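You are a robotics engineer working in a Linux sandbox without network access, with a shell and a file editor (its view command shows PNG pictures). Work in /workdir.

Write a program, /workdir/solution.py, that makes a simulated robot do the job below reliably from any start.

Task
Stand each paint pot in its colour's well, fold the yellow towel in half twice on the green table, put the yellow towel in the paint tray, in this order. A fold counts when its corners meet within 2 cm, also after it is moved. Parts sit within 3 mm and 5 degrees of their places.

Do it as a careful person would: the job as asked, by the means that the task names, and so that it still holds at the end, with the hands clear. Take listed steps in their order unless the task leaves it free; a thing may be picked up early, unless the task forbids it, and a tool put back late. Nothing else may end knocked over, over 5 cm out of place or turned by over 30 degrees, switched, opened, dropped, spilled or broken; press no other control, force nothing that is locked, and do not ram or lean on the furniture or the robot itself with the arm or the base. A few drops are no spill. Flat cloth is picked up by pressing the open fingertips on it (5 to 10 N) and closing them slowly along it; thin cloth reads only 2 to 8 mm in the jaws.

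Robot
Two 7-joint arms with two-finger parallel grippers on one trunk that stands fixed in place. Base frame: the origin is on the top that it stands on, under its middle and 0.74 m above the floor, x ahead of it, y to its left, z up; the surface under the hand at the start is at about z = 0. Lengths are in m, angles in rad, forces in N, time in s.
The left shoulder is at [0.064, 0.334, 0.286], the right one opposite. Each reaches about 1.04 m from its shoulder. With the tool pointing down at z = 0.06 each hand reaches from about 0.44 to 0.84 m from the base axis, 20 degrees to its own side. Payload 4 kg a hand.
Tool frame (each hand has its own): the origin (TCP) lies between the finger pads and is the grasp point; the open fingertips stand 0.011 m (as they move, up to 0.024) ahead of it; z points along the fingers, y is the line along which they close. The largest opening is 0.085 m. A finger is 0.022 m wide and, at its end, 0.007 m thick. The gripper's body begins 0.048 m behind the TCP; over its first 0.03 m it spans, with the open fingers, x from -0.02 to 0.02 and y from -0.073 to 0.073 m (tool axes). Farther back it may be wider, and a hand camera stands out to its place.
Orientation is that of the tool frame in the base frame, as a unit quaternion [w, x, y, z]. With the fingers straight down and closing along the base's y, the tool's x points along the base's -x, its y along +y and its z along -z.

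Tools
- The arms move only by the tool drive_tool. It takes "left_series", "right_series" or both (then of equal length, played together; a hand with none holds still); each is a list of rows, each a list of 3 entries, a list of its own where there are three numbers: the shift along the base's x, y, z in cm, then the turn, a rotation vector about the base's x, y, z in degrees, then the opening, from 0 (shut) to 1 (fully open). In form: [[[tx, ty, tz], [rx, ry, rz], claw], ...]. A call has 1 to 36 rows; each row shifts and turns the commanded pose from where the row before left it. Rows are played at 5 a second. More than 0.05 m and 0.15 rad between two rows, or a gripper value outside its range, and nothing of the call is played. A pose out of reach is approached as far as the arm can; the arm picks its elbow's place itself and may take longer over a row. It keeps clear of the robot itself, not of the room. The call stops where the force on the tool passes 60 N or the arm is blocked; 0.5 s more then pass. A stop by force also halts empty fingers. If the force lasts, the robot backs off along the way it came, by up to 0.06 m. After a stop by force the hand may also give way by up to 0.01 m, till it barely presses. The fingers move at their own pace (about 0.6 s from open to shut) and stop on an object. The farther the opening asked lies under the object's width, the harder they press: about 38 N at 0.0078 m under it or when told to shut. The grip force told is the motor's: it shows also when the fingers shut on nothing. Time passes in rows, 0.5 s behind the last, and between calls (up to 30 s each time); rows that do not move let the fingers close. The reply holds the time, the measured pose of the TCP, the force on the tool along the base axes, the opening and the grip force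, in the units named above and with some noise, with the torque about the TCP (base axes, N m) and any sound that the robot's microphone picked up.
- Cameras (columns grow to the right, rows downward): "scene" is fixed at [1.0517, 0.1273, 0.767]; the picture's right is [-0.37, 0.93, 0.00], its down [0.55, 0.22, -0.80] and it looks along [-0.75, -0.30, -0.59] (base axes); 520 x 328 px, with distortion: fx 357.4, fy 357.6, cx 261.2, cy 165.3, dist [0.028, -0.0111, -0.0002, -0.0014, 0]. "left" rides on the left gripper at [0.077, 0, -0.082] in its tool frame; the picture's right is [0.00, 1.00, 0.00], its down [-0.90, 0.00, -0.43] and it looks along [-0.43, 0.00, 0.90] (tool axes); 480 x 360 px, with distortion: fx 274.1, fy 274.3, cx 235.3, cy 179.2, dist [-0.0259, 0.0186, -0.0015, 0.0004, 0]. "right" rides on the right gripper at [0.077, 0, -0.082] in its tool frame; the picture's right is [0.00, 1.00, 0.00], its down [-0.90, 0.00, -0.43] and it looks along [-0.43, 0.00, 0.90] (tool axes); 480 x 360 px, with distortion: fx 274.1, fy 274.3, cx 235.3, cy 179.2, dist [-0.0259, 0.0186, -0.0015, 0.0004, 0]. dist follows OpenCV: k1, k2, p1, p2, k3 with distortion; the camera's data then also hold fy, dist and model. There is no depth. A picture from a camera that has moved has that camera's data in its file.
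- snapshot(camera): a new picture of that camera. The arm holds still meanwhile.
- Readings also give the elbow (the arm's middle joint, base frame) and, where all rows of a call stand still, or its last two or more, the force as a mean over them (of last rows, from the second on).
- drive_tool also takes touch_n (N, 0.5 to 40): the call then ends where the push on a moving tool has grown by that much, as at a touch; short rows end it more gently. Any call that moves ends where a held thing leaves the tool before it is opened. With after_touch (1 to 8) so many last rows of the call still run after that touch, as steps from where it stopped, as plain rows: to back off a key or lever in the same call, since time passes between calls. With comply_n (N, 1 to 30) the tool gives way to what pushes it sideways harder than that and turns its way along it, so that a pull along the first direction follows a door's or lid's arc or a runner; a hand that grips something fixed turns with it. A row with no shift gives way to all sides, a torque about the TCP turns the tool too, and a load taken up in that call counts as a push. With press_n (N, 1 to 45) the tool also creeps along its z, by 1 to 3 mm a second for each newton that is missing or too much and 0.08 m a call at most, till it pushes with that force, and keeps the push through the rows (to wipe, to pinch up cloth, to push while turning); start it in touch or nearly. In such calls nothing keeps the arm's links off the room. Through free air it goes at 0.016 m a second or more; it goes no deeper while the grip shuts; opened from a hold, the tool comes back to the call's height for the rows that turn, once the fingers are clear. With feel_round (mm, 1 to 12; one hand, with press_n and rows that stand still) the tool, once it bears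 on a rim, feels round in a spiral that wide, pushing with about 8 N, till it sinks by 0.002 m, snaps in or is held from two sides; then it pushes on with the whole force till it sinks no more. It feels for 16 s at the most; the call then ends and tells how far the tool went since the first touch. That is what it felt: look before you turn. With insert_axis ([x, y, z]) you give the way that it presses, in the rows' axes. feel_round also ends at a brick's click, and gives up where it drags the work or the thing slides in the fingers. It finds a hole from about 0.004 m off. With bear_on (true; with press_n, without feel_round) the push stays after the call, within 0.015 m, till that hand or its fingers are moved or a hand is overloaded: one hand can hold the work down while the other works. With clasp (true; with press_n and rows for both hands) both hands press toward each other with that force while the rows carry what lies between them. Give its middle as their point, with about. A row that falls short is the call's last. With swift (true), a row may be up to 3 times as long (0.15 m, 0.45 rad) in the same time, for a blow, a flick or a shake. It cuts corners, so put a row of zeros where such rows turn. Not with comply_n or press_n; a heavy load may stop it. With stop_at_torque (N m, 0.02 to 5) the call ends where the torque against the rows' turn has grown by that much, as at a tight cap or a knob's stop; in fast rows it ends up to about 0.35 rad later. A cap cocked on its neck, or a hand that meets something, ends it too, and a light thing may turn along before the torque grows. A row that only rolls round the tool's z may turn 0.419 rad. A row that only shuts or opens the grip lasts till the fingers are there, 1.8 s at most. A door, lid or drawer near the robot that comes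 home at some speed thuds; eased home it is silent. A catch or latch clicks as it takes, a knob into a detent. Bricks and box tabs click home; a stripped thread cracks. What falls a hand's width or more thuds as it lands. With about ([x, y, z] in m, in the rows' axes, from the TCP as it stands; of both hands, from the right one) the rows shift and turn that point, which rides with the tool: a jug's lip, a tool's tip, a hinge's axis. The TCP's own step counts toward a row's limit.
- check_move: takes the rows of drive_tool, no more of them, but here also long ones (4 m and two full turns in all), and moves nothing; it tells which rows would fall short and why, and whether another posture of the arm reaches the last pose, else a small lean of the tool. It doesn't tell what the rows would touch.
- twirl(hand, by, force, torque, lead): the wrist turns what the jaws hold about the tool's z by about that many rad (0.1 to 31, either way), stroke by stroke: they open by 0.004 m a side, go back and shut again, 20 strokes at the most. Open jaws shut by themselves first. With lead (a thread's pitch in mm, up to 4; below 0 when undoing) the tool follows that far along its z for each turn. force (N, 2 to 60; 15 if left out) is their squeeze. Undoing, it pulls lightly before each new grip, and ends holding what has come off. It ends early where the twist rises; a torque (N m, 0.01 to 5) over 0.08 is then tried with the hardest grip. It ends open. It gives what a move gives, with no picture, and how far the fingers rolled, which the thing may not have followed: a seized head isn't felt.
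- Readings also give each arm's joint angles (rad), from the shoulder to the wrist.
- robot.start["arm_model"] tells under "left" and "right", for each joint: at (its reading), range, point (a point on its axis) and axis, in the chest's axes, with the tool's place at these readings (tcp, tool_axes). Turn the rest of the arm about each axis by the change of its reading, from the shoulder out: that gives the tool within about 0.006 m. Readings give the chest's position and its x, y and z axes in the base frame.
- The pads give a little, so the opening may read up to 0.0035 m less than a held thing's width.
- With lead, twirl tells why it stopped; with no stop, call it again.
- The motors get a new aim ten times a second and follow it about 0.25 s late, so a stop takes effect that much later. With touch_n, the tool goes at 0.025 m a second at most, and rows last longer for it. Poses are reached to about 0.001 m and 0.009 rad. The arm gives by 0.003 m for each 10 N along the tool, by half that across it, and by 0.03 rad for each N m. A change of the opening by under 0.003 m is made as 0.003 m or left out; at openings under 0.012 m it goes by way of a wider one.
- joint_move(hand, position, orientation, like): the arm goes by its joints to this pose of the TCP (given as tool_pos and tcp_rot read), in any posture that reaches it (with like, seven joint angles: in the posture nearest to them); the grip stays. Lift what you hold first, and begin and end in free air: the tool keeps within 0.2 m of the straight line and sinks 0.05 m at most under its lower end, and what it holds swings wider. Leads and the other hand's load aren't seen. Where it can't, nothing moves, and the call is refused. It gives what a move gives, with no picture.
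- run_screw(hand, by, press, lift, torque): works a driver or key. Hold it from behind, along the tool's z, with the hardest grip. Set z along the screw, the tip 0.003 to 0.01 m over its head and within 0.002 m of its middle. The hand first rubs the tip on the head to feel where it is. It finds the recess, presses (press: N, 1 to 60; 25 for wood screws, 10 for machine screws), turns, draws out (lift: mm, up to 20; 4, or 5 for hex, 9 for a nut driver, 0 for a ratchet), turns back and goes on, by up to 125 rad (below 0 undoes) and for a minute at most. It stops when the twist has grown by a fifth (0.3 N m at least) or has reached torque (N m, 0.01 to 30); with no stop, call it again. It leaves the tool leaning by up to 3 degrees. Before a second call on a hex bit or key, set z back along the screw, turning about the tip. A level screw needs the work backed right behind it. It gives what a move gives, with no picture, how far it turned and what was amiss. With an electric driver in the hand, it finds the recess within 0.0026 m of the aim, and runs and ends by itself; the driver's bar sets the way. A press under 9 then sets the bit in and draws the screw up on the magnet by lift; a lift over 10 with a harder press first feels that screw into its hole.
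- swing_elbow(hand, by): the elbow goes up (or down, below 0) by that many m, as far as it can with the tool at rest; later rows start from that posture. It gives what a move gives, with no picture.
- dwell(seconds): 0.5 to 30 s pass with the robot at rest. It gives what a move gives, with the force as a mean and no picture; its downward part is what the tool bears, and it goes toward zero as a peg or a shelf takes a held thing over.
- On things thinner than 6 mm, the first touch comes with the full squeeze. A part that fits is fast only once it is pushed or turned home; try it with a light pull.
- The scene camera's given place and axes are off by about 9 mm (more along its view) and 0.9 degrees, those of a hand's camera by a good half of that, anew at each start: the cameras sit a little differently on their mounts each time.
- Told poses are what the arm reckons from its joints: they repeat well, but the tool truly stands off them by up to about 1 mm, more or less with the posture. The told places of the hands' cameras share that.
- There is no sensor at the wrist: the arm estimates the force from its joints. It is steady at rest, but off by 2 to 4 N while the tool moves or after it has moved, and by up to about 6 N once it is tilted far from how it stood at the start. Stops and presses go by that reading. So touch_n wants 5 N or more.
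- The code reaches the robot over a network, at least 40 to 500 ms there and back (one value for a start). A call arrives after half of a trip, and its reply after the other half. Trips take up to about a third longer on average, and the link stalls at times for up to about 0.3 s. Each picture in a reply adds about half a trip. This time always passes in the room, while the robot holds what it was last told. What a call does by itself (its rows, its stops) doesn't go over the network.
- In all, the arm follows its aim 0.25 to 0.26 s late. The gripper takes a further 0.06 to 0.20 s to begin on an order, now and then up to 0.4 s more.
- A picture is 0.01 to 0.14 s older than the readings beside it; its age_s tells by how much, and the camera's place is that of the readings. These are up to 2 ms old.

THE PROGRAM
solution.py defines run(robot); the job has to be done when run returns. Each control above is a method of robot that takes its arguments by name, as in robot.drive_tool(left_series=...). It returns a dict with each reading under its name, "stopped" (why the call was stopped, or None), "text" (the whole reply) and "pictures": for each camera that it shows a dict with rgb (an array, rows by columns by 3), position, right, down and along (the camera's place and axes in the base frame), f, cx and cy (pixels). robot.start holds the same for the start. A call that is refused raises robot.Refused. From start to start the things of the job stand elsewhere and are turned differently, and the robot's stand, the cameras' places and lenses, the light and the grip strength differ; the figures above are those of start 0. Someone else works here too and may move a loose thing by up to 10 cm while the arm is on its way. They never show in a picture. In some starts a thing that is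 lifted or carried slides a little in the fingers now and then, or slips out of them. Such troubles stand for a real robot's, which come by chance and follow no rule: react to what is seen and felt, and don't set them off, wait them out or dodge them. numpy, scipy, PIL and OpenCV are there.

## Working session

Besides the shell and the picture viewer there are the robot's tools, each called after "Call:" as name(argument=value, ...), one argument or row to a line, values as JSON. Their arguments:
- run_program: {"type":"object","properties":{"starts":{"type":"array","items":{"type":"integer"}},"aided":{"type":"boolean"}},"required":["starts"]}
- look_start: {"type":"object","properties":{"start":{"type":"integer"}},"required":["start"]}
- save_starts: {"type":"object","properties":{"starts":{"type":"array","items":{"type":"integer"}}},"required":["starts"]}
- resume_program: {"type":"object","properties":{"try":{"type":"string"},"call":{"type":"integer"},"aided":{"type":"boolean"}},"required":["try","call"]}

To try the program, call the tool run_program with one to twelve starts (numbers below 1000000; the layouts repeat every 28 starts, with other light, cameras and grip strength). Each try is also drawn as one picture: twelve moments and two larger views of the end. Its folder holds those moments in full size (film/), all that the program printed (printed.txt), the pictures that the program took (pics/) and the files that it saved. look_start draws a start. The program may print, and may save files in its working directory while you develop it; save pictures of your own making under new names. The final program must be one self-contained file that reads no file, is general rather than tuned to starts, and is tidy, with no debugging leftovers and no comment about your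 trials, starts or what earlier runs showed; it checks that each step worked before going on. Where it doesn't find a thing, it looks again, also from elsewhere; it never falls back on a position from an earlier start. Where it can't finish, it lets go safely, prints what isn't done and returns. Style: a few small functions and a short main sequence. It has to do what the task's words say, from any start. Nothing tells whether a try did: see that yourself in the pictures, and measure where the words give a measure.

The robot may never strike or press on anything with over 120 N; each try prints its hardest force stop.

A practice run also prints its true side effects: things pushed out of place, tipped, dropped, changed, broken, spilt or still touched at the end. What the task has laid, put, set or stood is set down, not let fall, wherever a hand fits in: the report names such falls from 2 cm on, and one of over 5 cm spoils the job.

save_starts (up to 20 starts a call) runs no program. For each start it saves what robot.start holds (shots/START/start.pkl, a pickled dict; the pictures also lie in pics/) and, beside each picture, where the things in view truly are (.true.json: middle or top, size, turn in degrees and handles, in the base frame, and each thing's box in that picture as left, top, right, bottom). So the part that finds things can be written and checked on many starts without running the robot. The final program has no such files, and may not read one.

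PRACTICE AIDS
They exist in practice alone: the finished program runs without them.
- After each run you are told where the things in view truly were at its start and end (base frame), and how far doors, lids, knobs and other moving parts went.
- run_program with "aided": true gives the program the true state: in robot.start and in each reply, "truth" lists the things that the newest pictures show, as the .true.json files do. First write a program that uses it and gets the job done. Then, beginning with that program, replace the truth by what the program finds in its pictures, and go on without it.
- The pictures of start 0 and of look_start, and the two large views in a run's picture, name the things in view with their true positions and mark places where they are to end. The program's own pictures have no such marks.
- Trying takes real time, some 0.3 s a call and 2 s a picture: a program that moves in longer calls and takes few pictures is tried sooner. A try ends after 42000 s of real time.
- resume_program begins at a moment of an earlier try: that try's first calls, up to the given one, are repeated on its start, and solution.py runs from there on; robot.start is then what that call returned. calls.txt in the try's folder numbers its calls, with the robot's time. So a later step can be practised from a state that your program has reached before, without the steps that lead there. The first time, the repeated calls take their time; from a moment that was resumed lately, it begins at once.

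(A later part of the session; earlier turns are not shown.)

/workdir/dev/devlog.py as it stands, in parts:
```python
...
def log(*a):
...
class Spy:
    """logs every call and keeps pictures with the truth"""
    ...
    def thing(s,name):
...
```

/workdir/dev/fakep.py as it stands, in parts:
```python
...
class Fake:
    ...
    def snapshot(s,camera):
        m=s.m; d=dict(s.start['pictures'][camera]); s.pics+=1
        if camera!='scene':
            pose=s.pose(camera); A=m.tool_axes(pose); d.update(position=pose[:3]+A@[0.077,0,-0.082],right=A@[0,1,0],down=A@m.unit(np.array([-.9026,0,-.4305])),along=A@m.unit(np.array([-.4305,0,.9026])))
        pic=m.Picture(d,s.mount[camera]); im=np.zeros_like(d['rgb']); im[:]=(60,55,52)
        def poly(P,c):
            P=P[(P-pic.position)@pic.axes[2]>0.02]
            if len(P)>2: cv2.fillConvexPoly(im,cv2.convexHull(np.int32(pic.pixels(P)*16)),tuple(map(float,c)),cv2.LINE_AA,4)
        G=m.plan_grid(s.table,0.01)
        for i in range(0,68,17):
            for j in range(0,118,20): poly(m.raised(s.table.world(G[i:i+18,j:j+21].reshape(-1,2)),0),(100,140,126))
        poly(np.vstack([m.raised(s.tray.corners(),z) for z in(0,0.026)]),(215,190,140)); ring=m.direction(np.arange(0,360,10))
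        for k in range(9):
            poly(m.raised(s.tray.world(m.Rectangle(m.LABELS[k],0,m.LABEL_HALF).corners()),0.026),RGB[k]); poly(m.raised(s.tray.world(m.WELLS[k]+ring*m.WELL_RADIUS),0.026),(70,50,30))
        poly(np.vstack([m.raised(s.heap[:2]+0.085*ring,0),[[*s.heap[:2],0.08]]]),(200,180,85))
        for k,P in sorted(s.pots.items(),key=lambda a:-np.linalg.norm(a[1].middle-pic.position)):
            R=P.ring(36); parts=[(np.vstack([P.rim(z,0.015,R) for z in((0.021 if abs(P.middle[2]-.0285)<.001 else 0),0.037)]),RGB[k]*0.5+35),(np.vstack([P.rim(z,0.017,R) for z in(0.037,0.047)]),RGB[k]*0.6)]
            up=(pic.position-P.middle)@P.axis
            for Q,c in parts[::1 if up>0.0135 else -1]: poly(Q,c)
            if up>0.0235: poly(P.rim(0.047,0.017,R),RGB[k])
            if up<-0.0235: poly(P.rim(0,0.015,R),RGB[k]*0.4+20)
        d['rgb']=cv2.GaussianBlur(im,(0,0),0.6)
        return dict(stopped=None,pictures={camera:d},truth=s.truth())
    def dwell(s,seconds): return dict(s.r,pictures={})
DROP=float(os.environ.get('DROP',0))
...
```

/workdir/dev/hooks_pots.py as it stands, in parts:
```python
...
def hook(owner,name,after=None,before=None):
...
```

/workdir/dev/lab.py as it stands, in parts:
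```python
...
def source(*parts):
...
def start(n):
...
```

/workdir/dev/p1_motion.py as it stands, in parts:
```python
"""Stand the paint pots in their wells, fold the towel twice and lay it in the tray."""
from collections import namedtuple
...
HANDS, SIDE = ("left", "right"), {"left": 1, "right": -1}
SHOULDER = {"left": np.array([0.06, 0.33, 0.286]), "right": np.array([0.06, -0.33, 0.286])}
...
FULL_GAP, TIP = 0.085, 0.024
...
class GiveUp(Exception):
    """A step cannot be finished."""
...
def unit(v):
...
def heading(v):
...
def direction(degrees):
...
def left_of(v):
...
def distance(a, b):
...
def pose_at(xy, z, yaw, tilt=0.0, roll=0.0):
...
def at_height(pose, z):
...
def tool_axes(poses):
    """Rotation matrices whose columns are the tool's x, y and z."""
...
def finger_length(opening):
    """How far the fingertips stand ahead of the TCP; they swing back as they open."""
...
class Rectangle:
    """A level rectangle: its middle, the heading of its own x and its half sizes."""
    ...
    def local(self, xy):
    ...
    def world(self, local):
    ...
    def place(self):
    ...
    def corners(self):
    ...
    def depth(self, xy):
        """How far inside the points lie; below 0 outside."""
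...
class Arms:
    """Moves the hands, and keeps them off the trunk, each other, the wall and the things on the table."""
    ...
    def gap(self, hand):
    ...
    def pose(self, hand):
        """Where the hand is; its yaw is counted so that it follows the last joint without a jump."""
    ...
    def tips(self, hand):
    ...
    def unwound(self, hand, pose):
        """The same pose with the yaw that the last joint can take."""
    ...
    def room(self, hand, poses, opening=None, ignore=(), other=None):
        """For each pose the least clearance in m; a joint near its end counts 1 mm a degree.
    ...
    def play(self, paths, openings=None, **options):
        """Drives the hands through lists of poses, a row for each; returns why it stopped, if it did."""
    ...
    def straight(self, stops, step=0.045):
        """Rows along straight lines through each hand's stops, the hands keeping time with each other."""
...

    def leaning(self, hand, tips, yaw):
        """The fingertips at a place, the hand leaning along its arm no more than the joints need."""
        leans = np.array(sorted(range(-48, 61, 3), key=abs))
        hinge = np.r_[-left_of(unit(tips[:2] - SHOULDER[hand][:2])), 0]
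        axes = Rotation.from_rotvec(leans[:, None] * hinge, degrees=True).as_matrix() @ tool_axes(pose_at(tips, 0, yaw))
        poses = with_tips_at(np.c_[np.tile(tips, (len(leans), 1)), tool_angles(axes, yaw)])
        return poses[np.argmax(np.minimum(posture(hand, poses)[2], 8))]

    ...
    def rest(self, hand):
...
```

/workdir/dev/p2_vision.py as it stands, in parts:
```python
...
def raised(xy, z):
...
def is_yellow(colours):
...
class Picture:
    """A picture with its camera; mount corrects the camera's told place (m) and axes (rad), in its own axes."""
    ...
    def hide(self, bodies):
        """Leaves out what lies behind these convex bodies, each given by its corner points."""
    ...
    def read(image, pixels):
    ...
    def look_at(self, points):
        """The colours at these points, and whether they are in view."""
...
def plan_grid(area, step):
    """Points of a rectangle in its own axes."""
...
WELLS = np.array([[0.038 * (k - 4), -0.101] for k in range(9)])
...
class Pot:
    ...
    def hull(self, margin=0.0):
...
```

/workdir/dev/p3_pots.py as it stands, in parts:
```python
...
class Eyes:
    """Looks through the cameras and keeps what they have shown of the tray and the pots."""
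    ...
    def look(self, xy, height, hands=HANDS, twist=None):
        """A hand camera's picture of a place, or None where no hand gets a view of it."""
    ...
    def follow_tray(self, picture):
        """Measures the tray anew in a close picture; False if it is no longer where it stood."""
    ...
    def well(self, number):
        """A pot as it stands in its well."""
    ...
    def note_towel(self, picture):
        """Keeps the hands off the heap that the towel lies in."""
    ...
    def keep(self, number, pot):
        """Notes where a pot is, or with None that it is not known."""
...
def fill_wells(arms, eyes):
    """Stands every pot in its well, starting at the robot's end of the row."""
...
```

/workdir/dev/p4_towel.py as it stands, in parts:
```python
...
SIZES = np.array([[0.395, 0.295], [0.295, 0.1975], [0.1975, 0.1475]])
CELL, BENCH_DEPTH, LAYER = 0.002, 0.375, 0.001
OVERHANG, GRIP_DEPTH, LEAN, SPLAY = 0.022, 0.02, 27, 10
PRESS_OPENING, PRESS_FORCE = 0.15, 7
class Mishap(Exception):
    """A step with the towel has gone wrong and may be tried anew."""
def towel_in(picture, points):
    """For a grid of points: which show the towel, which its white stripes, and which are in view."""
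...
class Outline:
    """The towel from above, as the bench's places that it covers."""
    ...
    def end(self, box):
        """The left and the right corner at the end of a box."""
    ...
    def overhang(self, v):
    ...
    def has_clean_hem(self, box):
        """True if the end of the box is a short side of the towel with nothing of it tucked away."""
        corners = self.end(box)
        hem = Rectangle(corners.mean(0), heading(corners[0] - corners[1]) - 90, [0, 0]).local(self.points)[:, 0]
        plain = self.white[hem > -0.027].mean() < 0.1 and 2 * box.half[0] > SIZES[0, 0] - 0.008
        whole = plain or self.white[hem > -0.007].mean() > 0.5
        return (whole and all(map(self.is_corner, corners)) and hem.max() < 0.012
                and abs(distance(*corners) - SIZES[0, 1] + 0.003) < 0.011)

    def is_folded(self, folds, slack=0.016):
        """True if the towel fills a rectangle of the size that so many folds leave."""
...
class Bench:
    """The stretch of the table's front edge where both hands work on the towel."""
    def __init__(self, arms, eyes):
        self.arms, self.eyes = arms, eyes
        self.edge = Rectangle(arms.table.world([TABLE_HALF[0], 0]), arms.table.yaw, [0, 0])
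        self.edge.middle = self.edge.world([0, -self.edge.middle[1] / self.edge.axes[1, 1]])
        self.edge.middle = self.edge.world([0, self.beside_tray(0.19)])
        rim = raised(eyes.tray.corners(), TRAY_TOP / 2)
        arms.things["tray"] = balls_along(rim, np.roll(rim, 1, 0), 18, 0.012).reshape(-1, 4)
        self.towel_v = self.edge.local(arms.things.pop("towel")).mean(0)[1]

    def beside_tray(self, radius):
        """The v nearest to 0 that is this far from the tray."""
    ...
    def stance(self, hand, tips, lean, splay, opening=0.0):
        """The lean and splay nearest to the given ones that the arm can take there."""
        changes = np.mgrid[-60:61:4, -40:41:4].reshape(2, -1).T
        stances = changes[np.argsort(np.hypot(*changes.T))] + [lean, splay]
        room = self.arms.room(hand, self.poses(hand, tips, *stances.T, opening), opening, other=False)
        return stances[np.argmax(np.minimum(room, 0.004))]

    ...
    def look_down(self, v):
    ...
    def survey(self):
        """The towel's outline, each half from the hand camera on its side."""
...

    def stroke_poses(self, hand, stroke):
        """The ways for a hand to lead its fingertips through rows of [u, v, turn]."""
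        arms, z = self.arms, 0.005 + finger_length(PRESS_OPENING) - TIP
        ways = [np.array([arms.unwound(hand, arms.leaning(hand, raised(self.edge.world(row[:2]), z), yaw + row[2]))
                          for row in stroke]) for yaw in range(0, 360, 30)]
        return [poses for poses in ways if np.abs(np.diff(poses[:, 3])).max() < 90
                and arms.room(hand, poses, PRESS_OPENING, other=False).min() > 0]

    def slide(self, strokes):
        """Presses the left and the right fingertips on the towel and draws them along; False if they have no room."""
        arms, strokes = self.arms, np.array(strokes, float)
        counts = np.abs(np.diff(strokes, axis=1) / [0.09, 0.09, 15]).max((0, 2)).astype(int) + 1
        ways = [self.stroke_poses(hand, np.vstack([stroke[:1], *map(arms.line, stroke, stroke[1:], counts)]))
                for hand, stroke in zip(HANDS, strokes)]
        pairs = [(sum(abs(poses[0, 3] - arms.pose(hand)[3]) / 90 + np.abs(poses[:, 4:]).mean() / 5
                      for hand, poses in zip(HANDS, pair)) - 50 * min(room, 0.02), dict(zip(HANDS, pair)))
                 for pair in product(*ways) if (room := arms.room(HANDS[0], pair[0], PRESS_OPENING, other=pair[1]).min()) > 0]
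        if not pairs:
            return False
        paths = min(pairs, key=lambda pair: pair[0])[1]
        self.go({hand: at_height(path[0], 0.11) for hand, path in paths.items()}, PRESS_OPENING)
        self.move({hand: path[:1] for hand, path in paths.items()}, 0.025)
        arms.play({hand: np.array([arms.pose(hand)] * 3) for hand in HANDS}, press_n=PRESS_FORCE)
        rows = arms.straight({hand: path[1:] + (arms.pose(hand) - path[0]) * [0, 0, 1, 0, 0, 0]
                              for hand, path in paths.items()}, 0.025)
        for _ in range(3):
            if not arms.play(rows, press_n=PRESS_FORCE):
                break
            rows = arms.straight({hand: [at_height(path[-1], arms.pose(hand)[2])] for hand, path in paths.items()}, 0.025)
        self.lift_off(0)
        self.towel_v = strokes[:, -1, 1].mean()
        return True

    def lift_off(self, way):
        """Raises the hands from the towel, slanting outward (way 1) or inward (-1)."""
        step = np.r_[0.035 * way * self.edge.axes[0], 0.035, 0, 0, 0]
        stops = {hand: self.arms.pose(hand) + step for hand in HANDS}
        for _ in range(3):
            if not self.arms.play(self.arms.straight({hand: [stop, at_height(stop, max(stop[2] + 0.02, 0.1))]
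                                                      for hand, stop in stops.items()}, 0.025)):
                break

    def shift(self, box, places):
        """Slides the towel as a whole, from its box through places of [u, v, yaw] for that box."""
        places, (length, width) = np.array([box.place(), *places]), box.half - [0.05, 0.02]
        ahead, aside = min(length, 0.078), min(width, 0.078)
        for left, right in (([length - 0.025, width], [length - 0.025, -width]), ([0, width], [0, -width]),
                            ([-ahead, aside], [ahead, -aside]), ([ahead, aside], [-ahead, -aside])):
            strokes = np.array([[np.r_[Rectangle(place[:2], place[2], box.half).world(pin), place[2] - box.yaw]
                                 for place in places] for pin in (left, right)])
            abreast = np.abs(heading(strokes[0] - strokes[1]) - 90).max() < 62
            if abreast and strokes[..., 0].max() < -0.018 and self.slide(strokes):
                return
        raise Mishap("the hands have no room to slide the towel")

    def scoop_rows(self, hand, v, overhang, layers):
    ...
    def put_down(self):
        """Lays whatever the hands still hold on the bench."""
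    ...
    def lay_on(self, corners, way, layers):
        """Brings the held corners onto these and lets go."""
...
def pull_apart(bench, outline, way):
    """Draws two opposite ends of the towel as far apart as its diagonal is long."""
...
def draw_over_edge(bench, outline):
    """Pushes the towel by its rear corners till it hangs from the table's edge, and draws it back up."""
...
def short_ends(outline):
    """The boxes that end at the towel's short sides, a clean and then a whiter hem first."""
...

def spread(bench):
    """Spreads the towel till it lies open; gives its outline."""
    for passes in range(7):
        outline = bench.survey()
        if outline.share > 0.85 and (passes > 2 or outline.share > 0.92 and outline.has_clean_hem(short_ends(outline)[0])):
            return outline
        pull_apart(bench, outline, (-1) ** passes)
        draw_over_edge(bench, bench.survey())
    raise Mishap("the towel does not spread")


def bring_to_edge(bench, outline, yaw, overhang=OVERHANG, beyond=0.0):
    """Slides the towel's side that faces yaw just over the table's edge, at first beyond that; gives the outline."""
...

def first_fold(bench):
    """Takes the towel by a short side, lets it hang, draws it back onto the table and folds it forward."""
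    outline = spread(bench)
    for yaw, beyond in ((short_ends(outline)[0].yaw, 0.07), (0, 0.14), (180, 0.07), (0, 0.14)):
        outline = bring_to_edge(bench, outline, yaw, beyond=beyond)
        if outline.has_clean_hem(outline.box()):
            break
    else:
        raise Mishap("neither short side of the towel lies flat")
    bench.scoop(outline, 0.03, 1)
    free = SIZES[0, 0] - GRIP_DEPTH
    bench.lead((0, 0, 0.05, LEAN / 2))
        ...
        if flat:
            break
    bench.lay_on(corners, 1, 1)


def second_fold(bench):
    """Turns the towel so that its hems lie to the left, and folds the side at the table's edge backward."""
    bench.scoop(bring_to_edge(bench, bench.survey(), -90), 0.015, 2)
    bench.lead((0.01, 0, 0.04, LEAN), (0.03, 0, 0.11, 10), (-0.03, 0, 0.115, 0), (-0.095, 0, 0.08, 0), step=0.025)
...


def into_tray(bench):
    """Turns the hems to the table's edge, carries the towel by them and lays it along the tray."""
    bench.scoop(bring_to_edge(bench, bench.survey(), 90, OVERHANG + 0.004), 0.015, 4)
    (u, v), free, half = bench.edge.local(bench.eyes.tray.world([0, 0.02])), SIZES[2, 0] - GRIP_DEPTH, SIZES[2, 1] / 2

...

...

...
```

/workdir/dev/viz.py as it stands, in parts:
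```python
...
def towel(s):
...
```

```bash
cd /workdir; python3 - <<'E'
import re
p='dev/p4_towel.py'; s=open(p).read()
s=s.replace("plain = self.white[hem > -0.027].mean() < 0.1 and","plain = self.white[hem > -0.027].mean() < 0.015 and")
s=s.replace("""        self.towel_v = self.edge.local(arms.things.pop("towel")).mean(0)[1]
""","""        self.towel_v = self.edge.local(arms.things.pop("towel")).mean(0)[1]
        self.hems = 0
""")
s=s.replace("""            if abreast and strokes[..., 0].max() < -0.018 and self.slide(strokes):
                return
""","""            if abreast and strokes[..., 0].max() < -0.018 and self.slide(strokes):
                self.hems += places[-1, 2] - box.yaw
                return
""")
s=s.replace('''def spread(bench):
    """Spreads the towel till it lies open; gives its outline."""
    for passes in range(7):
        outline = bench.survey()
        if outline.share > 0.85 and (passes > 2 or outline.share > 0.92 and outline.has_clean_hem(short_ends(outline)[0])):
            return outline
        pull_apart(bench, outline, (-1) ** passes)
        draw_over_edge(bench, bench.survey())
''','''def spread(bench, outline):
    """Spreads the towel till it lies open; gives its outline."""
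    for passes in range(7):
        if outline.share > 0.85 and (passes > 2 or outline.share > 0.92 and outline.has_clean_hem(short_ends(outline)[0])):
            return outline
        pull_apart(bench, outline, (-1) ** passes)
        draw_over_edge(bench, bench.survey())
        outline = bench.survey()
''')
s=s.replace('''def first_fold(bench):''','''def first_fold(bench, outline):''').replace("    outline = spread(bench)\n","    outline = spread(bench, outline)\n")
s=s.replace('''    bench.lay_on(corners, 1, 1)
''','''    bench.hems = 0
    bench.lay_on(corners, 1, 1)
''')
s=s.replace('def second_fold(bench):','def second_fold(bench, outline):').replace("bring_to_edge(bench, bench.survey(), -90)","bring_to_edge(bench, outline, bench.hems - 90)")
s=s.replace('def into_tray(bench):','def into_tray(bench, outline):').replace("bring_to_edge(bench, bench.survey(), 90, OVERHANG + 0.004)","bring_to_edge(bench, outline, bench.hems, OVERHANG + 0.004)")
open(p,'w').write(s)
E
cat > dev/p5_main.py <<'E'


def towel_in_tray(eyes):
    """The towel's outline in the tray's axes, or None where the tray holds no towel."""
    picture = eyes.look(eyes.tray.world([0, -0.01]), 0.36)
    if picture is None:
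        raise GiveUp("the towel could not be checked in the tray")
    eyes.follow_tray(picture)
    picture.hide([eyes.well(number).hull(0.004) for number in range(len(WELLS))])
    grid = plan_grid(Rectangle([0, 0], 0, [0.25, 0.16]), CELL) + [0, 0.075]
    colours, seen = picture.look_at(raised(eyes.tray.world(grid), 0.012))
    yellow = ndimage.binary_opening(is_yellow(colours) & (colours[..., 1] > 0.53) & seen, iterations=2)
    outline = Outline(grid, ndimage.binary_closing(yellow, iterations=5), yellow)
    return outline if outline.share > 0.1 and eyes.tray.depth(eyes.tray.world(outline.points.mean(0))) > 0.05 else None


def put_towel_away(arms, eyes):
    """Does whichever step the towel's outline calls for, till it lies folded in the tray."""
    bench = Bench(arms, eyes)
    for _ in range(8):
        try:
            outline = bench.survey()
            step = into_tray if outline.is_folded(2) else second_fold if outline.is_folded(1) else first_fold
            step(bench, outline)
        except Mishap:
            bench.put_down()
            continue
        outline = towel_in_tray(eyes) if step is into_tray else None
        if outline is not None:
            if 2 * outline.box().half.max() > SIZES[2, 0] + 0.025:
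                raise GiveUp("the towel lies in the tray, but no longer neatly folded")
            return
    raise GiveUp("the towel is not folded twice and laid in the tray")


def run(robot):
    arms = Arms(robot)
    eyes = Eyes(arms)
    left_to_do = "the pots and the towel"
    try:
        eyes.survey()
        fill_wells(arms, eyes)
        left_to_do = "the towel"
        put_towel_away(arms, eyes)
    except (GiveUp, robot.Refused) as reason:
        print(f"Not done: {left_to_do}; {reason}.")
    for hand in HANDS if arms.table else ():
        arms.rest(hand)
E
cat > dev/hooks_towel.py <<'E'

BENCH=None
def tc():
    t=SPY.thing('yellow towel') if SPY.truth else None
    if t is None or 'own_corners' not in t: return None
    c=np.array(t['own_corners']); return np.c_[BENCH.edge.local(c),c[:,2]]
def tshow(label):
    c=tc()
    if c is None: log('T',label,'none'); return
    d=lambda i,j:int(round(1000*distance(c[i],c[j])))
    log('T',label,'t=%.0f'%SPY.last['clock'],(1000*c).round().astype(int).tolist(),'01 32:',d(0,1),d(3,2),'03 12:',d(0,3),d(1,2),'diag',d(0,2),d(1,3),'top',SPY.thing('yellow towel')['top_z'])
def peek(label,cams=('scene',)):
    if not SPY.start.get('truth'): return
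    old=SPY.tag; SPY.tag=label
    for c in cams: SPY.snapshot(camera=c)
    SPY.tag=old; tshow(label)
def _init(r,b,a,e):
    global BENCH
    BENCH=b; log('BENCH',b.edge.place(),'towel_v',b.towel_v); pickle.dump(dict(edge=b.edge.place(),mounts=e.mounts,tray=e.tray.place()),open('bench.pkl','wb'))
hook(Bench,'__init__',_init)
def _tag(name):
    def f(*a,**k): SPY.tag=name; log('>>',name,[x for x in a if isinstance(x,(int,float))],k or '')
    return f
for _n in ('pull_apart','draw_over_edge','bring_to_edge','first_fold','second_fold','into_tray','towel_in_tray'): hook(globals(),_n,None,_tag(_n))
def _survey(o,b):
    box=o.box(); tshow('survey '+SPY.tag)
    log('OUTLINE share %.2f'%o.share,'box',box.place().round(3),(2*box.half).round(3),'folded',o.is_folded(1),o.is_folded(2),'hems %.0f'%b.hems,'over',[round(float(o.overhang(v)),3) for v in o.end(box)[:,1]+[-.025,.025]],'clean',[(int(e.yaw),bool(o.has_clean_hem(e))) for e in short_ends(o)] if o.share>.7 else '')
hook(Bench,'survey',_survey)
hook(Bench,'slide',lambda r,b,s:log('SLIDE',r,np.array(s)[:,[0,-1]].round(3).tolist()))
def _scoop(b,*a): SPY.tag='scoop'
hook(Bench,'scoop',lambda r,b,o,i,l:(log('SCOOPED',[(b.tips(h).round(3).tolist(),b.arms.gap(h)) for h in HANDS]),peek('scooped',HANDS)),_scoop)
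hook(Bench,'corners_ahead',lambda r,b,w:(log('AHEAD',r[0].round(3).tolist(),r[1],'tips',[b.tips(h).round(3).tolist() for h in HANDS]),tshow('ahead'),peek('ahead')),lambda b,w:setattr(SPY,'tag','ahead'))
hook(Bench,'release',None,lambda b,w:(log('RELEASE',w,[(b.tips(h).round(3).tolist(),b.arms.gap(h)) for h in HANDS]),peek('release',HANDS+('scene',))))
def _lead(r,b,*stops,**k):
    if abs(stops[-1][0]-0.035)<1e-9 or stops[-1][2]>0.26: peek('hang')
hook(Bench,'lead',_lead)
hook(Bench,'put_down',None,lambda b:log('PUT DOWN',traceback.format_exc()[-500:]))
hook(globals(),'towel_in_tray',lambda o,e:(log('IN TRAY',o and (round(o.share,2),o.box().place().round(3),(2*o.box().half).round(3))),tshow('tray')))
class TimeUp(BaseException): pass
CAP=[1e9]
def _cap(*a,**k):
    if SPY.last['clock']>CAP[0] or time.time()-_T0>REAL_CAP: raise TimeUp()
hook(Bench,'survey',None,_cap); hook(globals(),'move_pot',None,_cap)
_run=run
def run(robot):
    global SPY
    SPY=Spy(robot); CAP[0]=SPY.last['clock']+SIM_CAP
    try: _run(SPY)
    except TimeUp: print('time up'); log('TIMEUP')
    except Exception: log(traceback.format_exc()); print(traceback.format_exc()[-400:])
    if BENCH and tc() is not None: c=tc(); print('t=%.0f'%SPY.last['clock'],'spread %.0f'%(1000*max(distance(a,b) for a in c for b in c)))
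E
cat > dev/exp12.py <<'E'
SIM_CAP,REAL_CAP=900,6000
E
cat > dev/faket.py <<'E'
"""fake robot with a rigid rectangle for a towel"""
import sys; sys.path.insert(0,'/workdir/dev')
from fakep import *
class FakeT(Fake):
    rect=None; folds=0; slides=0
    def truth(s):
        T=Fake.truth(s)
        if s.rect is not None: T=[t for t in T if 'towel' not in t['name']]+[dict(name='yellow towel',centre=[*s.rect.middle,0],own_corners=s.m.raised(s.rect.corners(),0).tolist(),top_z=0)]
        return T
    def draw_towel(s,poly):
        m=s.m
        if s.rect is None: return Fake.draw_towel(s,poly)
        r=s.rect; z=0.012 if s.tray.depth(r.middle)>0 else 0.002; poly(m.raised(r.corners(),z),(200,180,85))
        for x in np.arange(r.half[0],-r.half[0]+.011,-.05): poly(m.raised(r.world([[x,r.half[1]],[x,-r.half[1]],[x-.011,r.half[1]],[x-.011,-r.half[1]]]),z),(215,215,210))
def wire(f,m):
    B=m.Bench
    def after(name,fn,before=False):
        g=getattr(B,name)
        def h(b,*a,**k):
            if before: fn(None,b,*a)
            r=g(b,*a,**k)
            if not before: fn(r,b,*a)
            return r
        setattr(B,name,h)
    def slide(r,b,strokes):
        if not r: print('  slide refused',np.array(strokes)[:,[0,-1]].round(2).tolist()); return
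        S=b.edge.world(np.array(strokes)[:,[0,-1],:2]); f.slides+=1
        if f.rect is None:
            if f.slides==1: f.heap=np.r_[S[:,1].mean(0),0]
            else: f.rect=m.Rectangle(b.edge.world([-.165,b.towel_v]),b.edge.yaw+f.rng.choice([-90,90])+f.rng.normal(0,3),m.SIZES[0]/2)
            return
        a,c=[m.Rectangle(S[:,k].mean(0),m.heading(S[0,k]-S[1,k]),[0,0]) for k in(0,1)]
        f.rect=m.Rectangle(c.world(a.local(f.rect.middle))+f.rng.normal(0,.003,2),f.rect.yaw+c.yaw-a.yaw+f.rng.normal(0,1),f.rect.half)
    def ahead(r,b,way):
        f.rect=m.Rectangle(b.edge.world([-.135,0]),b.edge.yaw,[.0987,.1475]) if way>0 else m.Rectangle(b.edge.world([-.19,0]),b.edge.yaw+90,[.0987,.0737])
    def release(r,b,way):
        t=np.mean([b.arms.tips(h)[:2] for h in m.HANDS],0)
        if f.tray.depth(t)>0: f.rect=m.Rectangle(t-way*.078*b.edge.axes[0],b.edge.yaw,m.SIZES[2]/2)
    after('slide',slide); after('corners_ahead',ahead,True); after('release',release,True)
    st=B.stance
    def stance(b,hand,tips,lean,splay,opening=0.0):
        r=st(b,hand,tips,lean,splay,opening)
        if np.hypot(r[0]-lean,r[1]-splay)>1 and os.environ.get('V'): print('  stance',m.SPY.tag,hand,np.round(tips,3),(lean,splay),'->',r)
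        return r
    B.stance=stance
    pr=m.Arms.pair_room
    def pair_room(a,paths):
        r=pr(a,paths)
        if r<-.002 and os.environ.get('V'): print('  tight',m.SPY.tag,round(r,3),sys._getframe(1).f_code.co_name,[p[-1].round(2).tolist() for p in paths.values()] if sys._getframe(1).f_code.co_name=='move' else '')
        return r
    m.Arms.pair_room=pair_room
    if os.environ.get('NOPOTS'):
        def fill(arms,eyes):
            for k in range(9): f.pots[k]=eyes.well(k); eyes.seated.add(k); eyes.keep(k,eyes.well(k))
        m.fill_wells=fill
if __name__=='__main__':
    for n in sys.argv[1:]:
        d=f'/tmp/fake_start{n}'; os.system(f'rm -rf {d}; mkdir -p {d}'); os.chdir(d); t0=time.time()
        spec=importlib.util.spec_from_file_location('sol','/workdir/solution.py');mod=importlib.util.module_from_spec(spec);spec.loader.exec_module(mod)
        f=FakeT(int(n)%28,mod); wire(f,mod); mod.run(f)
        print(n,'clock %.0f pics %d cpu %.0f'%(f.r['clock'],f.pics,time.time()-t0),'slides',f.slides,'mishaps',open('log.txt').read().count('PUT DOWN'),'off',[round(1000*float(np.linalg.norm(f.tray.local(f.pots[k].middle)-mod.WELLS[k])),1) for k in range(9)],flush=True)
E
python3 - <<'E'
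p='/workdir/dev/fakep.py'; s=open(p).read()
s=s.replace("        poly(np.vstack([m.raised(s.heap[:2]+0.085*ring,0),[[*s.heap[:2],0.08]]]),(200,180,85))\n","        s.draw_towel(poly)\n")
s=s.replace("    def dwell(s,seconds)","    def draw_towel(s,poly): poly(np.vstack([s.m.raised(s.heap[:2]+0.1*s.m.direction(np.arange(0,360,10)),0),[[*s.heap[:2],0.06]]]),(200,180,85))\n    def dwell(s,seconds)")
open(p,'w').write(s)
E
cat > dev/build.sh <<'E'
cd /workdir/dev; cat p1_motion.py p2_vision.py p3_pots.py p4_towel.py p5_main.py "$@" > ../solution.py
E
sh dev/build.sh devlog.py hooks_pots.py hooks_towel.py exp12.py; (V=1 NOPOTS=1 timeout 500 python3 dev/faket.py 1 2>&1 | tail -60) & (V=1 NOPOTS=1 timeout 500 python3 dev/faket.py 8 > /tmp/f8.txt 2>&1); wait; echo; tail -60 /tmp/f8.txt
```

```text
  slide refused [[[-0.22, -0.01, 0.0], [-0.29, 0.02, 0.0]], [[-0.22, -0.12, 0.0], [-0.29, -0.15, 0.0]]]
  stance scoop left [0.035 0.117 0.375] (0, 10) -> [-4 10]
  stance ahead right [-0.236 -0.084  0.011] (-27, 10) -> [13 14]
  tight ahead -0.011 move [[0.25, -0.13, 0.03, 265.47, -8.9, 27.36], [0.26, -0.31, 0.03, 86.84, -13.63, 13.38]]
  slide refused [[[-0.24, 0.05, 0.0], [-0.02, 0.06, -90.0]], [[-0.14, -0.05, 0.0], [-0.13, -0.06, -90.0]]]
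  slide refused [[[-0.24, 0.05, 0.0], [-0.02, 0.06, -90.0]], [[-0.14, -0.05, 0.0], [-0.13, -0.06, -90.0]]]
  slide refused [[[-0.24, 0.05, 0.0], [-0.02, 0.06, -90.0]], [[-0.14, -0.05, 0.0], [-0.13, -0.06, -90.0]]]
  slide refused [[[-0.24, 0.05, 0.0], [-0.02, 0.06, -90.0]], [[-0.14, -0.05, 0.0], [-0.13, -0.06, -90.0]]]
  slide refused [[[-0.24, 0.05, 0.0], [-0.02, 0.06, -90.0]], [[-0.14, -0.05, 0.0], [-0.13, -0.06, -90.0]]]
  slide refused [[[-0.24, 0.05, 0.0], [-0.02, 0.06, -90.0]], [[-0.14, -0.05, 0.0], [-0.13, -0.06, -90.0]]]
Not done: the towel; the towel is not folded twice and laid in the tray.
t=180 spread 246
1 clock 180 pics 67 cpu 33 slides 4 mishaps 6 off [0.1, 0.1, 0.1, 0.2, 0.2, 0.3, 0.3, 0.4, 0.4]

  slide refused [[[-0.21, 0.19, 0.0], [-0.29, 0.18, 0.0]], [[-0.12, 0.07, 0.0], [-0.04, -0.18, 0.0]]]
  slide refused [[[-0.21, 0.19, 0.0], [-0.29, 0.18, 0.0]], [[-0.13, 0.07, 0.0], [-0.04, -0.18, 0.0]]]
  slide refused [[[-0.22, 0.18, 0.0], [-0.29, 0.18, 0.0]], [[-0.12, 0.07, 0.0], [-0.04, -0.18, 0.0]]]
  slide refused [[[-0.2, 0.2, 0.0], [-0.29, 0.18, 0.0]], [[-0.16, 0.06, 0.0], [-0.04, -0.18, 0.0]]]
  slide refused [[[-0.17, 0.21, 0.0], [-0.29, 0.18, 0.0]], [[-0.1, 0.1, 0.0], [-0.04, -0.18, 0.0]]]
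  slide refused [[[-0.21, 0.19, 0.0], [-0.29, 0.18, 0.0]], [[-0.13, 0.07, 0.0], [-0.04, -0.18, 0.0]]]
  slide refused [[[-0.24, 0.15, 0.0], [-0.29, 0.18, 0.0]], [[-0.17, 0.06, 0.0], [-0.04, -0.18, 0.0]]]
  slide refused [[[-0.19, 0.21, 0.0], [-0.29, 0.18, 0.0]], [[-0.14, 0.07, 0.0], [-0.04, -0.18, 0.0]]]
  slide refused [[[-0.23, 0.17, 0.0], [-0.29, 0.18, 0.0]], [[-0.16, 0.06, 0.0], [-0.04, -0.18, 0.0]]]
  slide refused [[[-0.22, 0.05, 0.0], [-0.29, 0.08, 0.0]], [[-0.22, -0.05, 0.0], [-0.29, -0.08, 0.0]]]
  slide refused [[[-0.21, 0.06, 0.0], [-0.29, 0.08, 0.0]], [[-0.21, -0.06, 0.0], [-0.29, -0.08, 0.0]]]
  slide refused [[[-0.2, 0.06, 0.0], [-0.29, 0.08, 0.0]], [[-0.22, -0.05, 0.0], [-0.29, -0.08, 0.0]]]
  slide refused [[[-0.23, 0.03, 0.0], [-0.29, 0.08, 0.0]], [[-0.21, -0.06, 0.0], [-0.29, -0.08, 0.0]]]
  slide refused [[[-0.24, 0.0, 0.0], [-0.29, 0.08, 0.0]], [[-0.23, -0.04, 0.0], [-0.29, -0.08, 0.0]]]
  slide refused [[[-0.23, 0.04, 0.0], [-0.29, 0.08, 0.0]], [[-0.22, -0.05, 0.0], [-0.29, -0.08, 0.0]]]
  slide refused [[[-0.23, 0.04, 0.0], [-0.29, 0.08, 0.0]], [[-0.22, -0.05, 0.0], [-0.29, -0.08, 0.0]]]
  slide refused [[[-0.19, 0.07, 0.0], [-0.29, 0.08, 0.0]], [[-0.23, -0.03, 0.0], [-0.29, -0.08, 0.0]]]
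  slide refused [[[-0.18, -0.07, 0.0], [-0.29, 0.08, 0.0]], [[-0.22, -0.05, 0.0], [-0.29, -0.08, 0.0]]]
  slide refused [[[-0.11, 0.05, 0.0], [-0.29, 0.08, 0.0]], [[-0.23, -0.03, 0.0], [-0.29, -0.08, 0.0]]]
  slide refused [[[-0.24, 0.02, 0.0], [-0.29, 0.08, 0.0]], [[-0.23, -0.03, 0.0], [-0.29, -0.08, 0.0]]]
  slide refused [[[-0.23, -0.04, 0.0], [-0.29, 0.08, 0.0]], [[-0.15, -0.07, 0.0], [-0.29, -0.08, 0.0]]]
  stance ahead left [-0.24   0.086  0.011] (-27, 10) -> [-27  -6]
  stance ahead right [-0.234 -0.084  0.011] (-27, 10) -> [-27  -6]
  tight ahead -0.03 move [[0.24, 0.08, 0.03, 272.73, 5.34, 27.13], [0.25, -0.08, 0.03, 87.26, 5.34, -27.13]]
  stance ahead left [-0.25   0.085  0.025] (0, 10) -> [4 6]
  stance ahead right [-0.25  -0.085  0.025] (0, 10) -> [4 6]
  stance ahead left [-0.25   0.085  0.025] (0, 10) -> [4 6]
  stance ahead right [-0.25  -0.085  0.025] (0, 10) -> [4 6]
  slide refused [[[-0.04, 0.05, 0.0], [-0.05, 0.06, 2.29]], [[-0.05, -0.06, 0.0], [-0.05, -0.06, 2.29]]]
  slide refused [[[-0.07, 0.05, 0.0], [-0.07, 0.06, 2.29]], [[-0.07, -0.06, 0.0], [-0.07, -0.06, 2.29]]]
  stance scoop right [-0.324  0.456  0.27 ] (0, 10) -> [12 34]
  stance scoop right [-0.324  0.456  0.208] (0, 10) -> [ 8 30]
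  stance scoop right [-0.264  0.456  0.158] (0, 10) -> [ 8 22]
  stance scoop right [-0.179  0.456  0.07 ] (15, 10) -> [11 26]
  stance scoop right [-0.127  0.456  0.018] (27, 10) -> [-9 22]
  stance scoop right [-0.087  0.456  0.27 ] (0, 10) -> [-12  34]
  stance scoop right [-0.087  0.456  0.208] (0, 10) -> [-12  30]
  stance scoop right [-0.147  0.456  0.158] (0, 10) -> [-4 26]
  stance scoop right [-0.232  0.456  0.07 ] (-15, 10) -> [-3 26]
  stance scoop right [-0.284  0.456  0.018] (-27, 10) -> [ 9 18]
  stance scoop right [-0.324  0.47   0.27 ] (0, 10) -> [12 34]
  stance scoop right [-0.324  0.47   0.208] (0, 10) -> [12 30]
  stance scoop right [-0.264  0.47   0.158] (0, 10) -> [ 4 26]
  stance scoop right [-0.179  0.47   0.07 ] (15, 10) -> [15 30]
  stance scoop right [-0.127  0.47   0.018] (27, 10) -> [ 7 30]
t=236 spread 247
8 clock 236 pics 54 cpu 44 slides 7 mishaps 1 off [0.3, 0.3, 0.3, 0.3, 0.2, 0.2, 0.2, 0.2, 0.2]
```

```bash
cd /workdir; python3 - <<'E'
p='dev/p1_motion.py'; s=open(p).read()
s=s.replace('''    def leaning(self, hand, tips, yaw):
        """The fingertips at a place, the hand leaning along its arm no more than the joints need."""
        leans = np.array(sorted(range(-48, 61, 3), key=abs))
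        hinge = np.r_[-left_of(unit(tips[:2] - SHOULDER[hand][:2])), 0]
        axes = Rotation.from_rotvec(leans[:, None] * hinge, degrees=True).as_matrix() @ tool_axes(pose_at(tips, 0, yaw))
''','''    def leaning(self, hand, tips, yaw, aside):
        """The fingertips at a place, the hand leaning aside (degrees, [x, y]) and along its arm as the joints need."""
        leans = aside + np.outer(sorted(range(-48, 61, 3), key=abs), -unit(tips[:2] - SHOULDER[hand][:2]))
        turns = Rotation.from_rotvec(np.c_[left_of(leans), np.zeros(len(leans))], degrees=True)
        axes = turns.as_matrix() @ tool_axes(pose_at(tips, 0, yaw))
''')
open(p,'w').write(s)
p='dev/p4_towel.py'; s=open(p).read()
s=s.replace('''    def stroke_poses(self, hand, stroke):
        """The ways for a hand to lead its fingertips through rows of [u, v, turn]."""
        arms, z = self.arms, 0.005 + finger_length(PRESS_OPENING) - TIP
        ways = [np.array([arms.unwound(hand, arms.leaning(hand, raised(self.edge.world(row[:2]), z), yaw + row[2]))
                          for row in stroke]) for yaw in range(0, 360, 30)]
''','''    def stroke_poses(self, hand, stroke, other):
        """The ways for a hand to lead its fingertips through rows of [u, v, turn], leaning away from the other's."""
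        arms, apart = self.arms, (stroke - other)[:, :2] @ self.edge.axes
        tips = raised(self.edge.world(stroke[:, :2]), 0.005 + finger_length(PRESS_OPENING) - TIP)
        asides = unit(apart) * np.clip(130 * (0.21 - np.linalg.norm(apart, axis=1, keepdims=True)), 0, 16)
        ways = [np.array([arms.unwound(hand, arms.leaning(hand, place, yaw + turn, aside))
                          for place, turn, aside in zip(tips, stroke[:, 2], asides)]) for yaw in range(0, 360, 30)]
''')
s=s.replace('''        ways = [self.stroke_poses(hand, np.vstack([stroke[:1], *map(arms.line, stroke, stroke[1:], counts)]))
                for hand, stroke in zip(HANDS, strokes)]
''','''        strokes = np.array([np.vstack([stroke[:1], *map(arms.line, stroke, stroke[1:], counts)]) for stroke in strokes])
        ways = map(self.stroke_poses, HANDS, strokes, strokes[::-1])
''')
s=s.replace("changes = np.mgrid[-60:61:4, -40:41:4].reshape(2, -1).T","changes = np.mgrid[-60:61:4, 0:41:4].reshape(2, -1).T")
s=s.replace('''        step = np.r_[0.035 * way * self.edge.axes[0], 0.035, 0, 0, 0]
        stops = {hand: self.arms.pose(hand) + step for hand in HANDS}
        for _ in range(3):
            if not self.arms.play(self.arms.straight({hand: [stop, at_height(stop, max(stop[2] + 0.02, 0.1))]
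                                                      for hand, stop in stops.items()}, 0.025)):
                break
''','''        steps = np.c_[np.outer([0.022, 0.04, 0.04], way * self.edge.axes[0]), [0.004, 0.025, 0.08], np.zeros((3, 3))]
        stops = {hand: self.arms.pose(hand) + steps for hand in HANDS}
        for first in range(3):
            if not self.arms.play(self.arms.straight({hand: stops[hand][first:] for hand in HANDS}, 0.025)):
                break
''')
open(p,'w').write(s)
p='dev/faket.py'; s=open(p).read()
s=s.replace("b.edge.world([-.19,0]),b.edge.yaw+90","b.edge.world([-.11,0]),b.edge.yaw+90")
open(p,'w').write(s)
E
cat > dev/t_feas.py <<'E'
"""feasibility of the bench's moves in every layout"""
import sys; sys.path.insert(0,'/workdir/dev')
from lab import *
from fakep import Fake
import types
g=source('p1_motion.py','p2_vision.py','p3_pots.py','p4_towel.py'); globals().update(g); m=types.SimpleNamespace(**g)
def setup(n):
    f=Fake(n,m); arms=Arms(f); eyes=Eyes(arms); arms.table=f.table; eyes.tray=f.tray
    pic=Picture(f.start['pictures']['scene']); eyes.note_towel(pic)
    for k in range(9): eyes.seated.add(k); eyes.keep(k,eyes.well(k))
    b=Bench(arms,eyes)
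    for h in HANDS: arms.rest(h)
    return f,arms,eyes,b,pic
if __name__=='__main__':
  for n in map(int,sys.argv[1:]):
    f,arms,eyes,b,pic=setup(n); G=b.grid(b.towel_v)
    pic.hide([np.vstack([raised(eyes.tray.corners(),z) for z in(0,.03)])])
    o=Outline(G,*towel_in(pic,raised(b.edge.world(G),0.012))[:2]); out=[]
    for way in (1,-1):
        cnt=[]; sl=Bench.slide
        def slide(s): r=sl(b,s); cnt.append(r); return r
        b.slide=slide
        try: pull_apart(b,o,way)
        except Mishap as e: cnt.append(str(e))
        out.append((len(cnt),cnt[-1]))
    print(n,b.edge.place().round(2),'share %.2f'%o.share,o.points.min(0).round(2),o.points.max(0).round(2),out,flush=True)
E
(python3 dev/t_feas.py 0 1 2 3 4 5 6 7 8 9 10 11 12 13 > /tmp/a.txt 2>&1 &  python3 dev/t_feas.py 14 15 16 17 18 19 20 21 22 23 24 25 26 27 > /tmp/b.txt 2>&1; wait); cat /tmp/a.txt /tmp/b.txt
```

```text
0 [ 0.49 -0.22  0.  ] share 0.23 [-0.36 -0.07] [-0.17  0.18] [(1, True), (3, True)]
1 [ 0.49 -0.22  0.  ] share 0.28 [-0.36 -0.14] [-0.17  0.1 ] [(1, True), (1, True)]
2 [0.49 0.   0.  ] share 0.27 [-0.3   0.01] [-0.09  0.28] [(1, True), (1, True)]
3 [ 0.49 -0.22  0.  ] share 0.24 [-0.37 -0.09] [-0.19  0.16] [(1, True), (9, True)]
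4 [ 0.49 -0.22  0.  ] share 0.25 [-0.4  -0.12] [-0.18  0.15] [(1, True), (1, True)]
5 [ 0.49 -0.22  0.  ] share 0.24 [-0.33 -0.13] [-0.14  0.12] [(1, True), (1, True)]
6 [  0.48  -0.08 -45.  ] share 0.24 [-0.29 -0.12] [-0.08  0.13] [(1, True), (12, False)]
7 [ 0.49 -0.22  0.  ] share 0.25 [-0.38 -0.16] [-0.17  0.08] [(1, True), (1, True)]
8 [0.49 0.   0.  ] share 0.23 [-0.29  0.03] [-0.1   0.28] [(1, True), (1, True)]
9 [ 0.49 -0.22  0.  ] share 0.22 [-0.35 -0.11] [-0.2   0.15] [(1, True), (1, True)]
10 [ 0.49 -0.22  0.  ] share 0.26 [-0.32 -0.18] [-0.14  0.05] [(1, True), (1, True)]
11 [ 0.49 -0.17  0.  ] share 0.28 [-0.35 -0.12] [-0.13  0.16] [(1, True), (1, True)]
12 [  0.48  -0.   -45.  ] share 0.27 [-0.41 -0.13] [-0.2   0.12] [(1, True), (12, False)]
13 [ 0.49 -0.17  0.  ] share 0.19 [-0.36 -0.1 ] [-0.2   0.14] [(1, True), (3, True)]
14 [ 0.49 -0.22  0.  ] share 0.19 [-0.24 -0.22] [-0.08  0.02] [(1, True), (1, True)]
15 [ 0.49 -0.22  0.  ] share 0.27 [-0.37 -0.1 ] [-0.14  0.16] [(1, True), (1, True)]
16 [ 0.49 -0.22  0.  ] share 0.29 [-0.34 -0.15] [-0.1   0.13] [(1, True), (1, True)]
17 [ 0.49 -0.22  0.  ] share 0.26 [-0.38 -0.09] [-0.19  0.17] [(1, True), (1, True)]
18 [0.49 0.   0.  ] share 0.24 [-0.31 -0.01] [-0.11  0.26] [(1, True), (1, True)]
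19 [0.49 0.   0.  ] share 0.21 [-0.35  0.1 ] [-0.15  0.34] [(1, True), (1, True)]
20 [ 0.49 -0.22  0.  ] share 0.24 [-0.42 -0.1 ] [-0.2   0.15] [(1, True), (1, True)]
21 [0.49 0.   0.  ] share 0.28 [-0.38  0.1 ] [-0.15  0.36] [(1, True), (1, True)]
22 [ 0.49 -0.22  0.  ] share 0.23 [-0.38 -0.17] [-0.19  0.08] [(1, True), (1, True)]
23 [0.49 0.   0.  ] share 0.29 [-0.39 -0.02] [-0.17  0.25] [(1, True), (1, True)]
24 [0.49 0.   0.  ] share 0.23 [-0.37  0.07] [-0.18  0.35] [(1, True), (1, True)]
25 [ 0.49 -0.22  0.  ] share 0.23 [-0.26 -0.21] [-0.07  0.04] [(1, True), (1, True)]
26 [ 0.49 -0.22  0.  ] share 0.28 [-0.34 -0.18] [-0.13  0.11] [(1, True), (1, True)]
27 [ 0.49 -0.22  0.  ] share 0.21 [-0.35 -0.16] [-0.15  0.07] [(1, True), (1, True)]
```

```bash
cd /workdir; python3 - <<'E'
p='dev/p4_towel.py'; s=open(p).read()
s=s.replace('''        asides = unit(apart) * np.clip(130 * (0.21 - np.linalg.norm(apart, axis=1, keepdims=True)), 0, 16)
''','''        asides = sum(unit(away) * np.clip(rate * (0.21 - np.linalg.norm(away, axis=1, keepdims=True)), 0, 20)
                     for away, rate in ((apart, 130), (tips[:, :2], 200)))
''').replace("leaning away from the other's.","leaning off the other and the trunk.")
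open(p,'w').write(s)
E
cat > dev/t_feas2.py <<'E'
from t_feas import *
def flat(b,mid,yaw,size):
    G=b.grid(0); r=Rectangle(mid,yaw,np.array(size)/2); M=r.depth(G)>0
    return Outline(G,M,M&(r.local(G)[...,0]>r.half[0]-.01))
for n in map(int,sys.argv[1:]):
    f,arms,eyes,b,pic=setup(n); cnt=[]; sl=Bench.slide; v=b.beside_tray(.255)
    def slide(s): r=sl(b,s); cnt.append(r); return r
    b.slide=slide
    def test(name,fn):
        cnt.clear(); t0=time.time()
        try: b.look_down(0); fn(); r='ok'
        except (Mishap,GiveUp) as e: r=str(e)
        print(n,name,[int(c) for c in cnt],r,'%.1fs'%(time.time()-t0),flush=True)
    import time
    o=flat(b,[-.165,v],90,[.37,.28])
    for way in (1,-1): test('pull %d'%way,lambda:pull_apart(b,o,way))
    test('draw',lambda:draw_over_edge(b,o))
    class Done(Exception): pass
    for k,mid,yaws in ((0,[-.165,v],(90,-90,180)),(1,[-.13,0],(90,-90)),(2,[-.11,0],(90,-90))):
        for yaw in yaws:
            o=flat(b,mid,yaw if k!=1 or 1 else 0,SIZES[k] if k!=2 or 1 else 0)
            def survey(): raise Mishap('ok')
            b.survey=survey
            test('turn %d %d'%(k,yaw),lambda:bring_to_edge(b,o,yaw,beyond=.07*(k==0)))
        o=flat(b,[.01-SIZES[k][0]/2,0],2,SIZES[k]); test('nudge %d'%k,lambda:bring_to_edge(b,o,0,beyond=.14*(k==0)))
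E
(python3 dev/t_feas2.py 1 11 8 > /tmp/a.txt 2>&1 &  python3 dev/t_feas2.py 6 12 > /tmp/b.txt 2>&1; wait); cat /tmp/a.txt /tmp/b.txt
```

```text
1 pull 1 [1] ok 0.3s
1 pull -1 [1] ok 0.3s
1 draw [1] ok 0.4s
1 turn 0 90 [1] ok 0.4s
1 turn 0 -90 [1] ok 0.4s
1 turn 0 180 [] the hands have no room to slide the towel 0.1s
1 nudge 0 [1] ok 0.4s
1 turn 1 90 [1] ok 0.4s
1 turn 1 -90 [1] ok 0.4s
1 nudge 1 [1] ok 0.3s
1 turn 2 90 [1] ok 0.4s
1 turn 2 -90 [1] ok 0.4s
1 nudge 2 [1] ok 0.3s
11 pull 1 [1] ok 0.3s
11 pull -1 [1] ok 0.3s
11 draw [1] ok 0.4s
11 turn 0 90 [0] the hands have no room to slide the towel 0.3s
11 turn 0 -90 [1] ok 0.4s
11 turn 0 180 [] the hands have no room to slide the towel 0.1s
11 nudge 0 [1] ok 0.3s
11 turn 1 90 [0] the hands have no room to slide the towel 0.3s
11 turn 1 -90 [0] the hands have no room to slide the towel 0.3s
11 nudge 1 [1] ok 0.3s
11 turn 2 90 [1] ok 0.4s
11 turn 2 -90 [1] ok 0.4s
11 nudge 2 [1] ok 0.3s
8 pull 1 [1] ok 0.3s
8 pull -1 [1] ok 0.3s
8 draw [1] ok 0.4s
8 turn 0 90 [1] ok 0.4s
8 turn 0 -90 [1] ok 0.4s
8 turn 0 180 [] the hands have no room to slide the towel 0.1s
8 nudge 0 [1] ok 0.3s
8 turn 1 90 [1] ok 0.3s
8 turn 1 -90 [1] ok 0.4s
8 nudge 1 [1] ok 0.3s
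8 turn 2 90 [1] ok 0.3s
8 turn 2 -90 [1] ok 0.4s
8 nudge 2 [1] ok 0.3s
6 pull 1 [1] ok 0.3s
6 pull -1 [1] ok 0.3s
6 draw [1] ok 0.4s
6 turn 0 90 [1] ok 0.4s
6 turn 0 -90 [1] ok 0.4s
6 turn 0 180 [] the hands have no room to slide the towel 0.1s
6 nudge 0 [1] ok 0.4s
6 turn 1 90 [1] ok 0.4s
6 turn 1 -90 [1] ok 0.4s
6 nudge 1 [1] ok 0.3s
6 turn 2 90 [1] ok 0.4s
6 turn 2 -90 [1] ok 0.4s
6 nudge 2 [1] ok 0.3s
12 pull 1 [1] ok 0.3s
12 pull -1 [1] ok 0.3s
12 draw [1] ok 0.4s
12 turn 0 90 [1] ok 0.4s
12 turn 0 -90 [1] ok 1.3s
12 turn 0 180 [] the hands have no room to slide the towel 0.1s
12 nudge 0 [1] ok 0.3s
12 turn 1 90 [1] ok 0.4s
12 turn 1 -90 [1] ok 0.4s
12 nudge 1 [1] ok 0.3s
12 turn 2 90 [1] ok 0.4s
12 turn 2 -90 [1] ok 0.6s
12 nudge 2 [1] ok 0.3s
```

```bash
cd /workdir; cat > dev/t_feas3.py <<'E'
from t_feas import *
from t_feas2 import flat
f,arms,eyes,b,pic=setup(11)
sp=Bench.stroke_poses
def stroke_poses(h,s,o):
    r=sp(b,h,s,o); print(h,len(r),s[[0,-1]]); W[h]=r; return r
W={}
b.stroke_poses=stroke_poses
o=flat(b,[-.13,0],90,SIZES[1])
try: bring_to_edge(b,o,90)
except Mishap as e: print(e)
R=np.array([[arms.room('left',l,PRESS_OPENING,other=r).min() for r in W['right']] for l in W['left']]); print(R.round(3))
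i,j=np.unravel_index(R.argmax(),R.shape); print(W['left'][i].round(2),W['right'][j].round(2),arms.room('left',W['left'][i],PRESS_OPENING,other=W['right'][j]))
E
python3 dev/t_feas3.py
```

```text
left 8 [[ -0.208   0.078   0.   ]
 [ -0.047   0.078 -90.   ]]
right 7 [[ -0.052  -0.078   0.   ]
 [ -0.203  -0.078 -90.   ]]
the hands have no room to slide the towel
[[-0.007 -0.007 -0.007 -0.007 -0.007 -0.007 -0.007]
 [-0.001 -0.001 -0.001 -0.001 -0.001 -0.009 -0.012]
 [-0.001 -0.001 -0.001 -0.001 -0.008 -0.023 -0.027]
 [-0.001 -0.001 -0.001 -0.001 -0.01  -0.023 -0.022]
 [-0.001 -0.001 -0.001 -0.001 -0.012 -0.018 -0.019]
 [-0.001 -0.001 -0.001 -0.001 -0.001 -0.001 -0.001]
 [-0.001 -0.001 -0.001 -0.001 -0.001 -0.001 -0.001]
 [-0.001 -0.001 -0.001 -0.001 -0.001 -0.001 -0.001]]
[[  0.28  -0.09   0.03 210.     0.     0.  ]
 [  0.24  -0.09   0.03 210.     0.     0.  ]
 [  0.26  -0.07   0.03 197.14   0.     0.  ]
 [  0.28  -0.06   0.03 184.29   0.     0.  ]
 [  0.3   -0.06   0.03 171.43   0.     0.  ]
 [  0.33  -0.06   0.03 158.57   0.     0.  ]
 [  0.35  -0.06   0.03 145.71   0.     0.  ]
 [  0.37  -0.07   0.03 132.86   0.     0.  ]
 [  0.39  -0.09   0.03 120.     0.     0.  ]
 [  0.44  -0.09   0.03 120.     0.     0.  ]] [[  0.44  -0.24   0.03 300.     0.     0.  ]
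 [  0.39  -0.24   0.03 299.98   0.8   -2.89]
 [  0.37  -0.26   0.03 287.14   0.23  -2.99]
 [  0.35  -0.27   0.03 274.33  -0.77  -5.95]
 [  0.33  -0.28   0.03 261.53  -2.06  -5.64]
 [  0.31  -0.27   0.03 248.9   -5.03  -7.47]
 [  0.28  -0.27   0.03 236.34  -9.12  -7.83]
 [  0.26  -0.26   0.03 223.91 -16.53  -7.22]
 [  0.24  -0.24   0.03 210.2  -17.96  -1.28]
 [  0.29  -0.24   0.03 210.11  -8.88  -1.47]] [ 0.0241  0.0216  0.0208  0.0209  0.0218  0.0235  0.0259  0.0087 -0.0014  0.0236]
```

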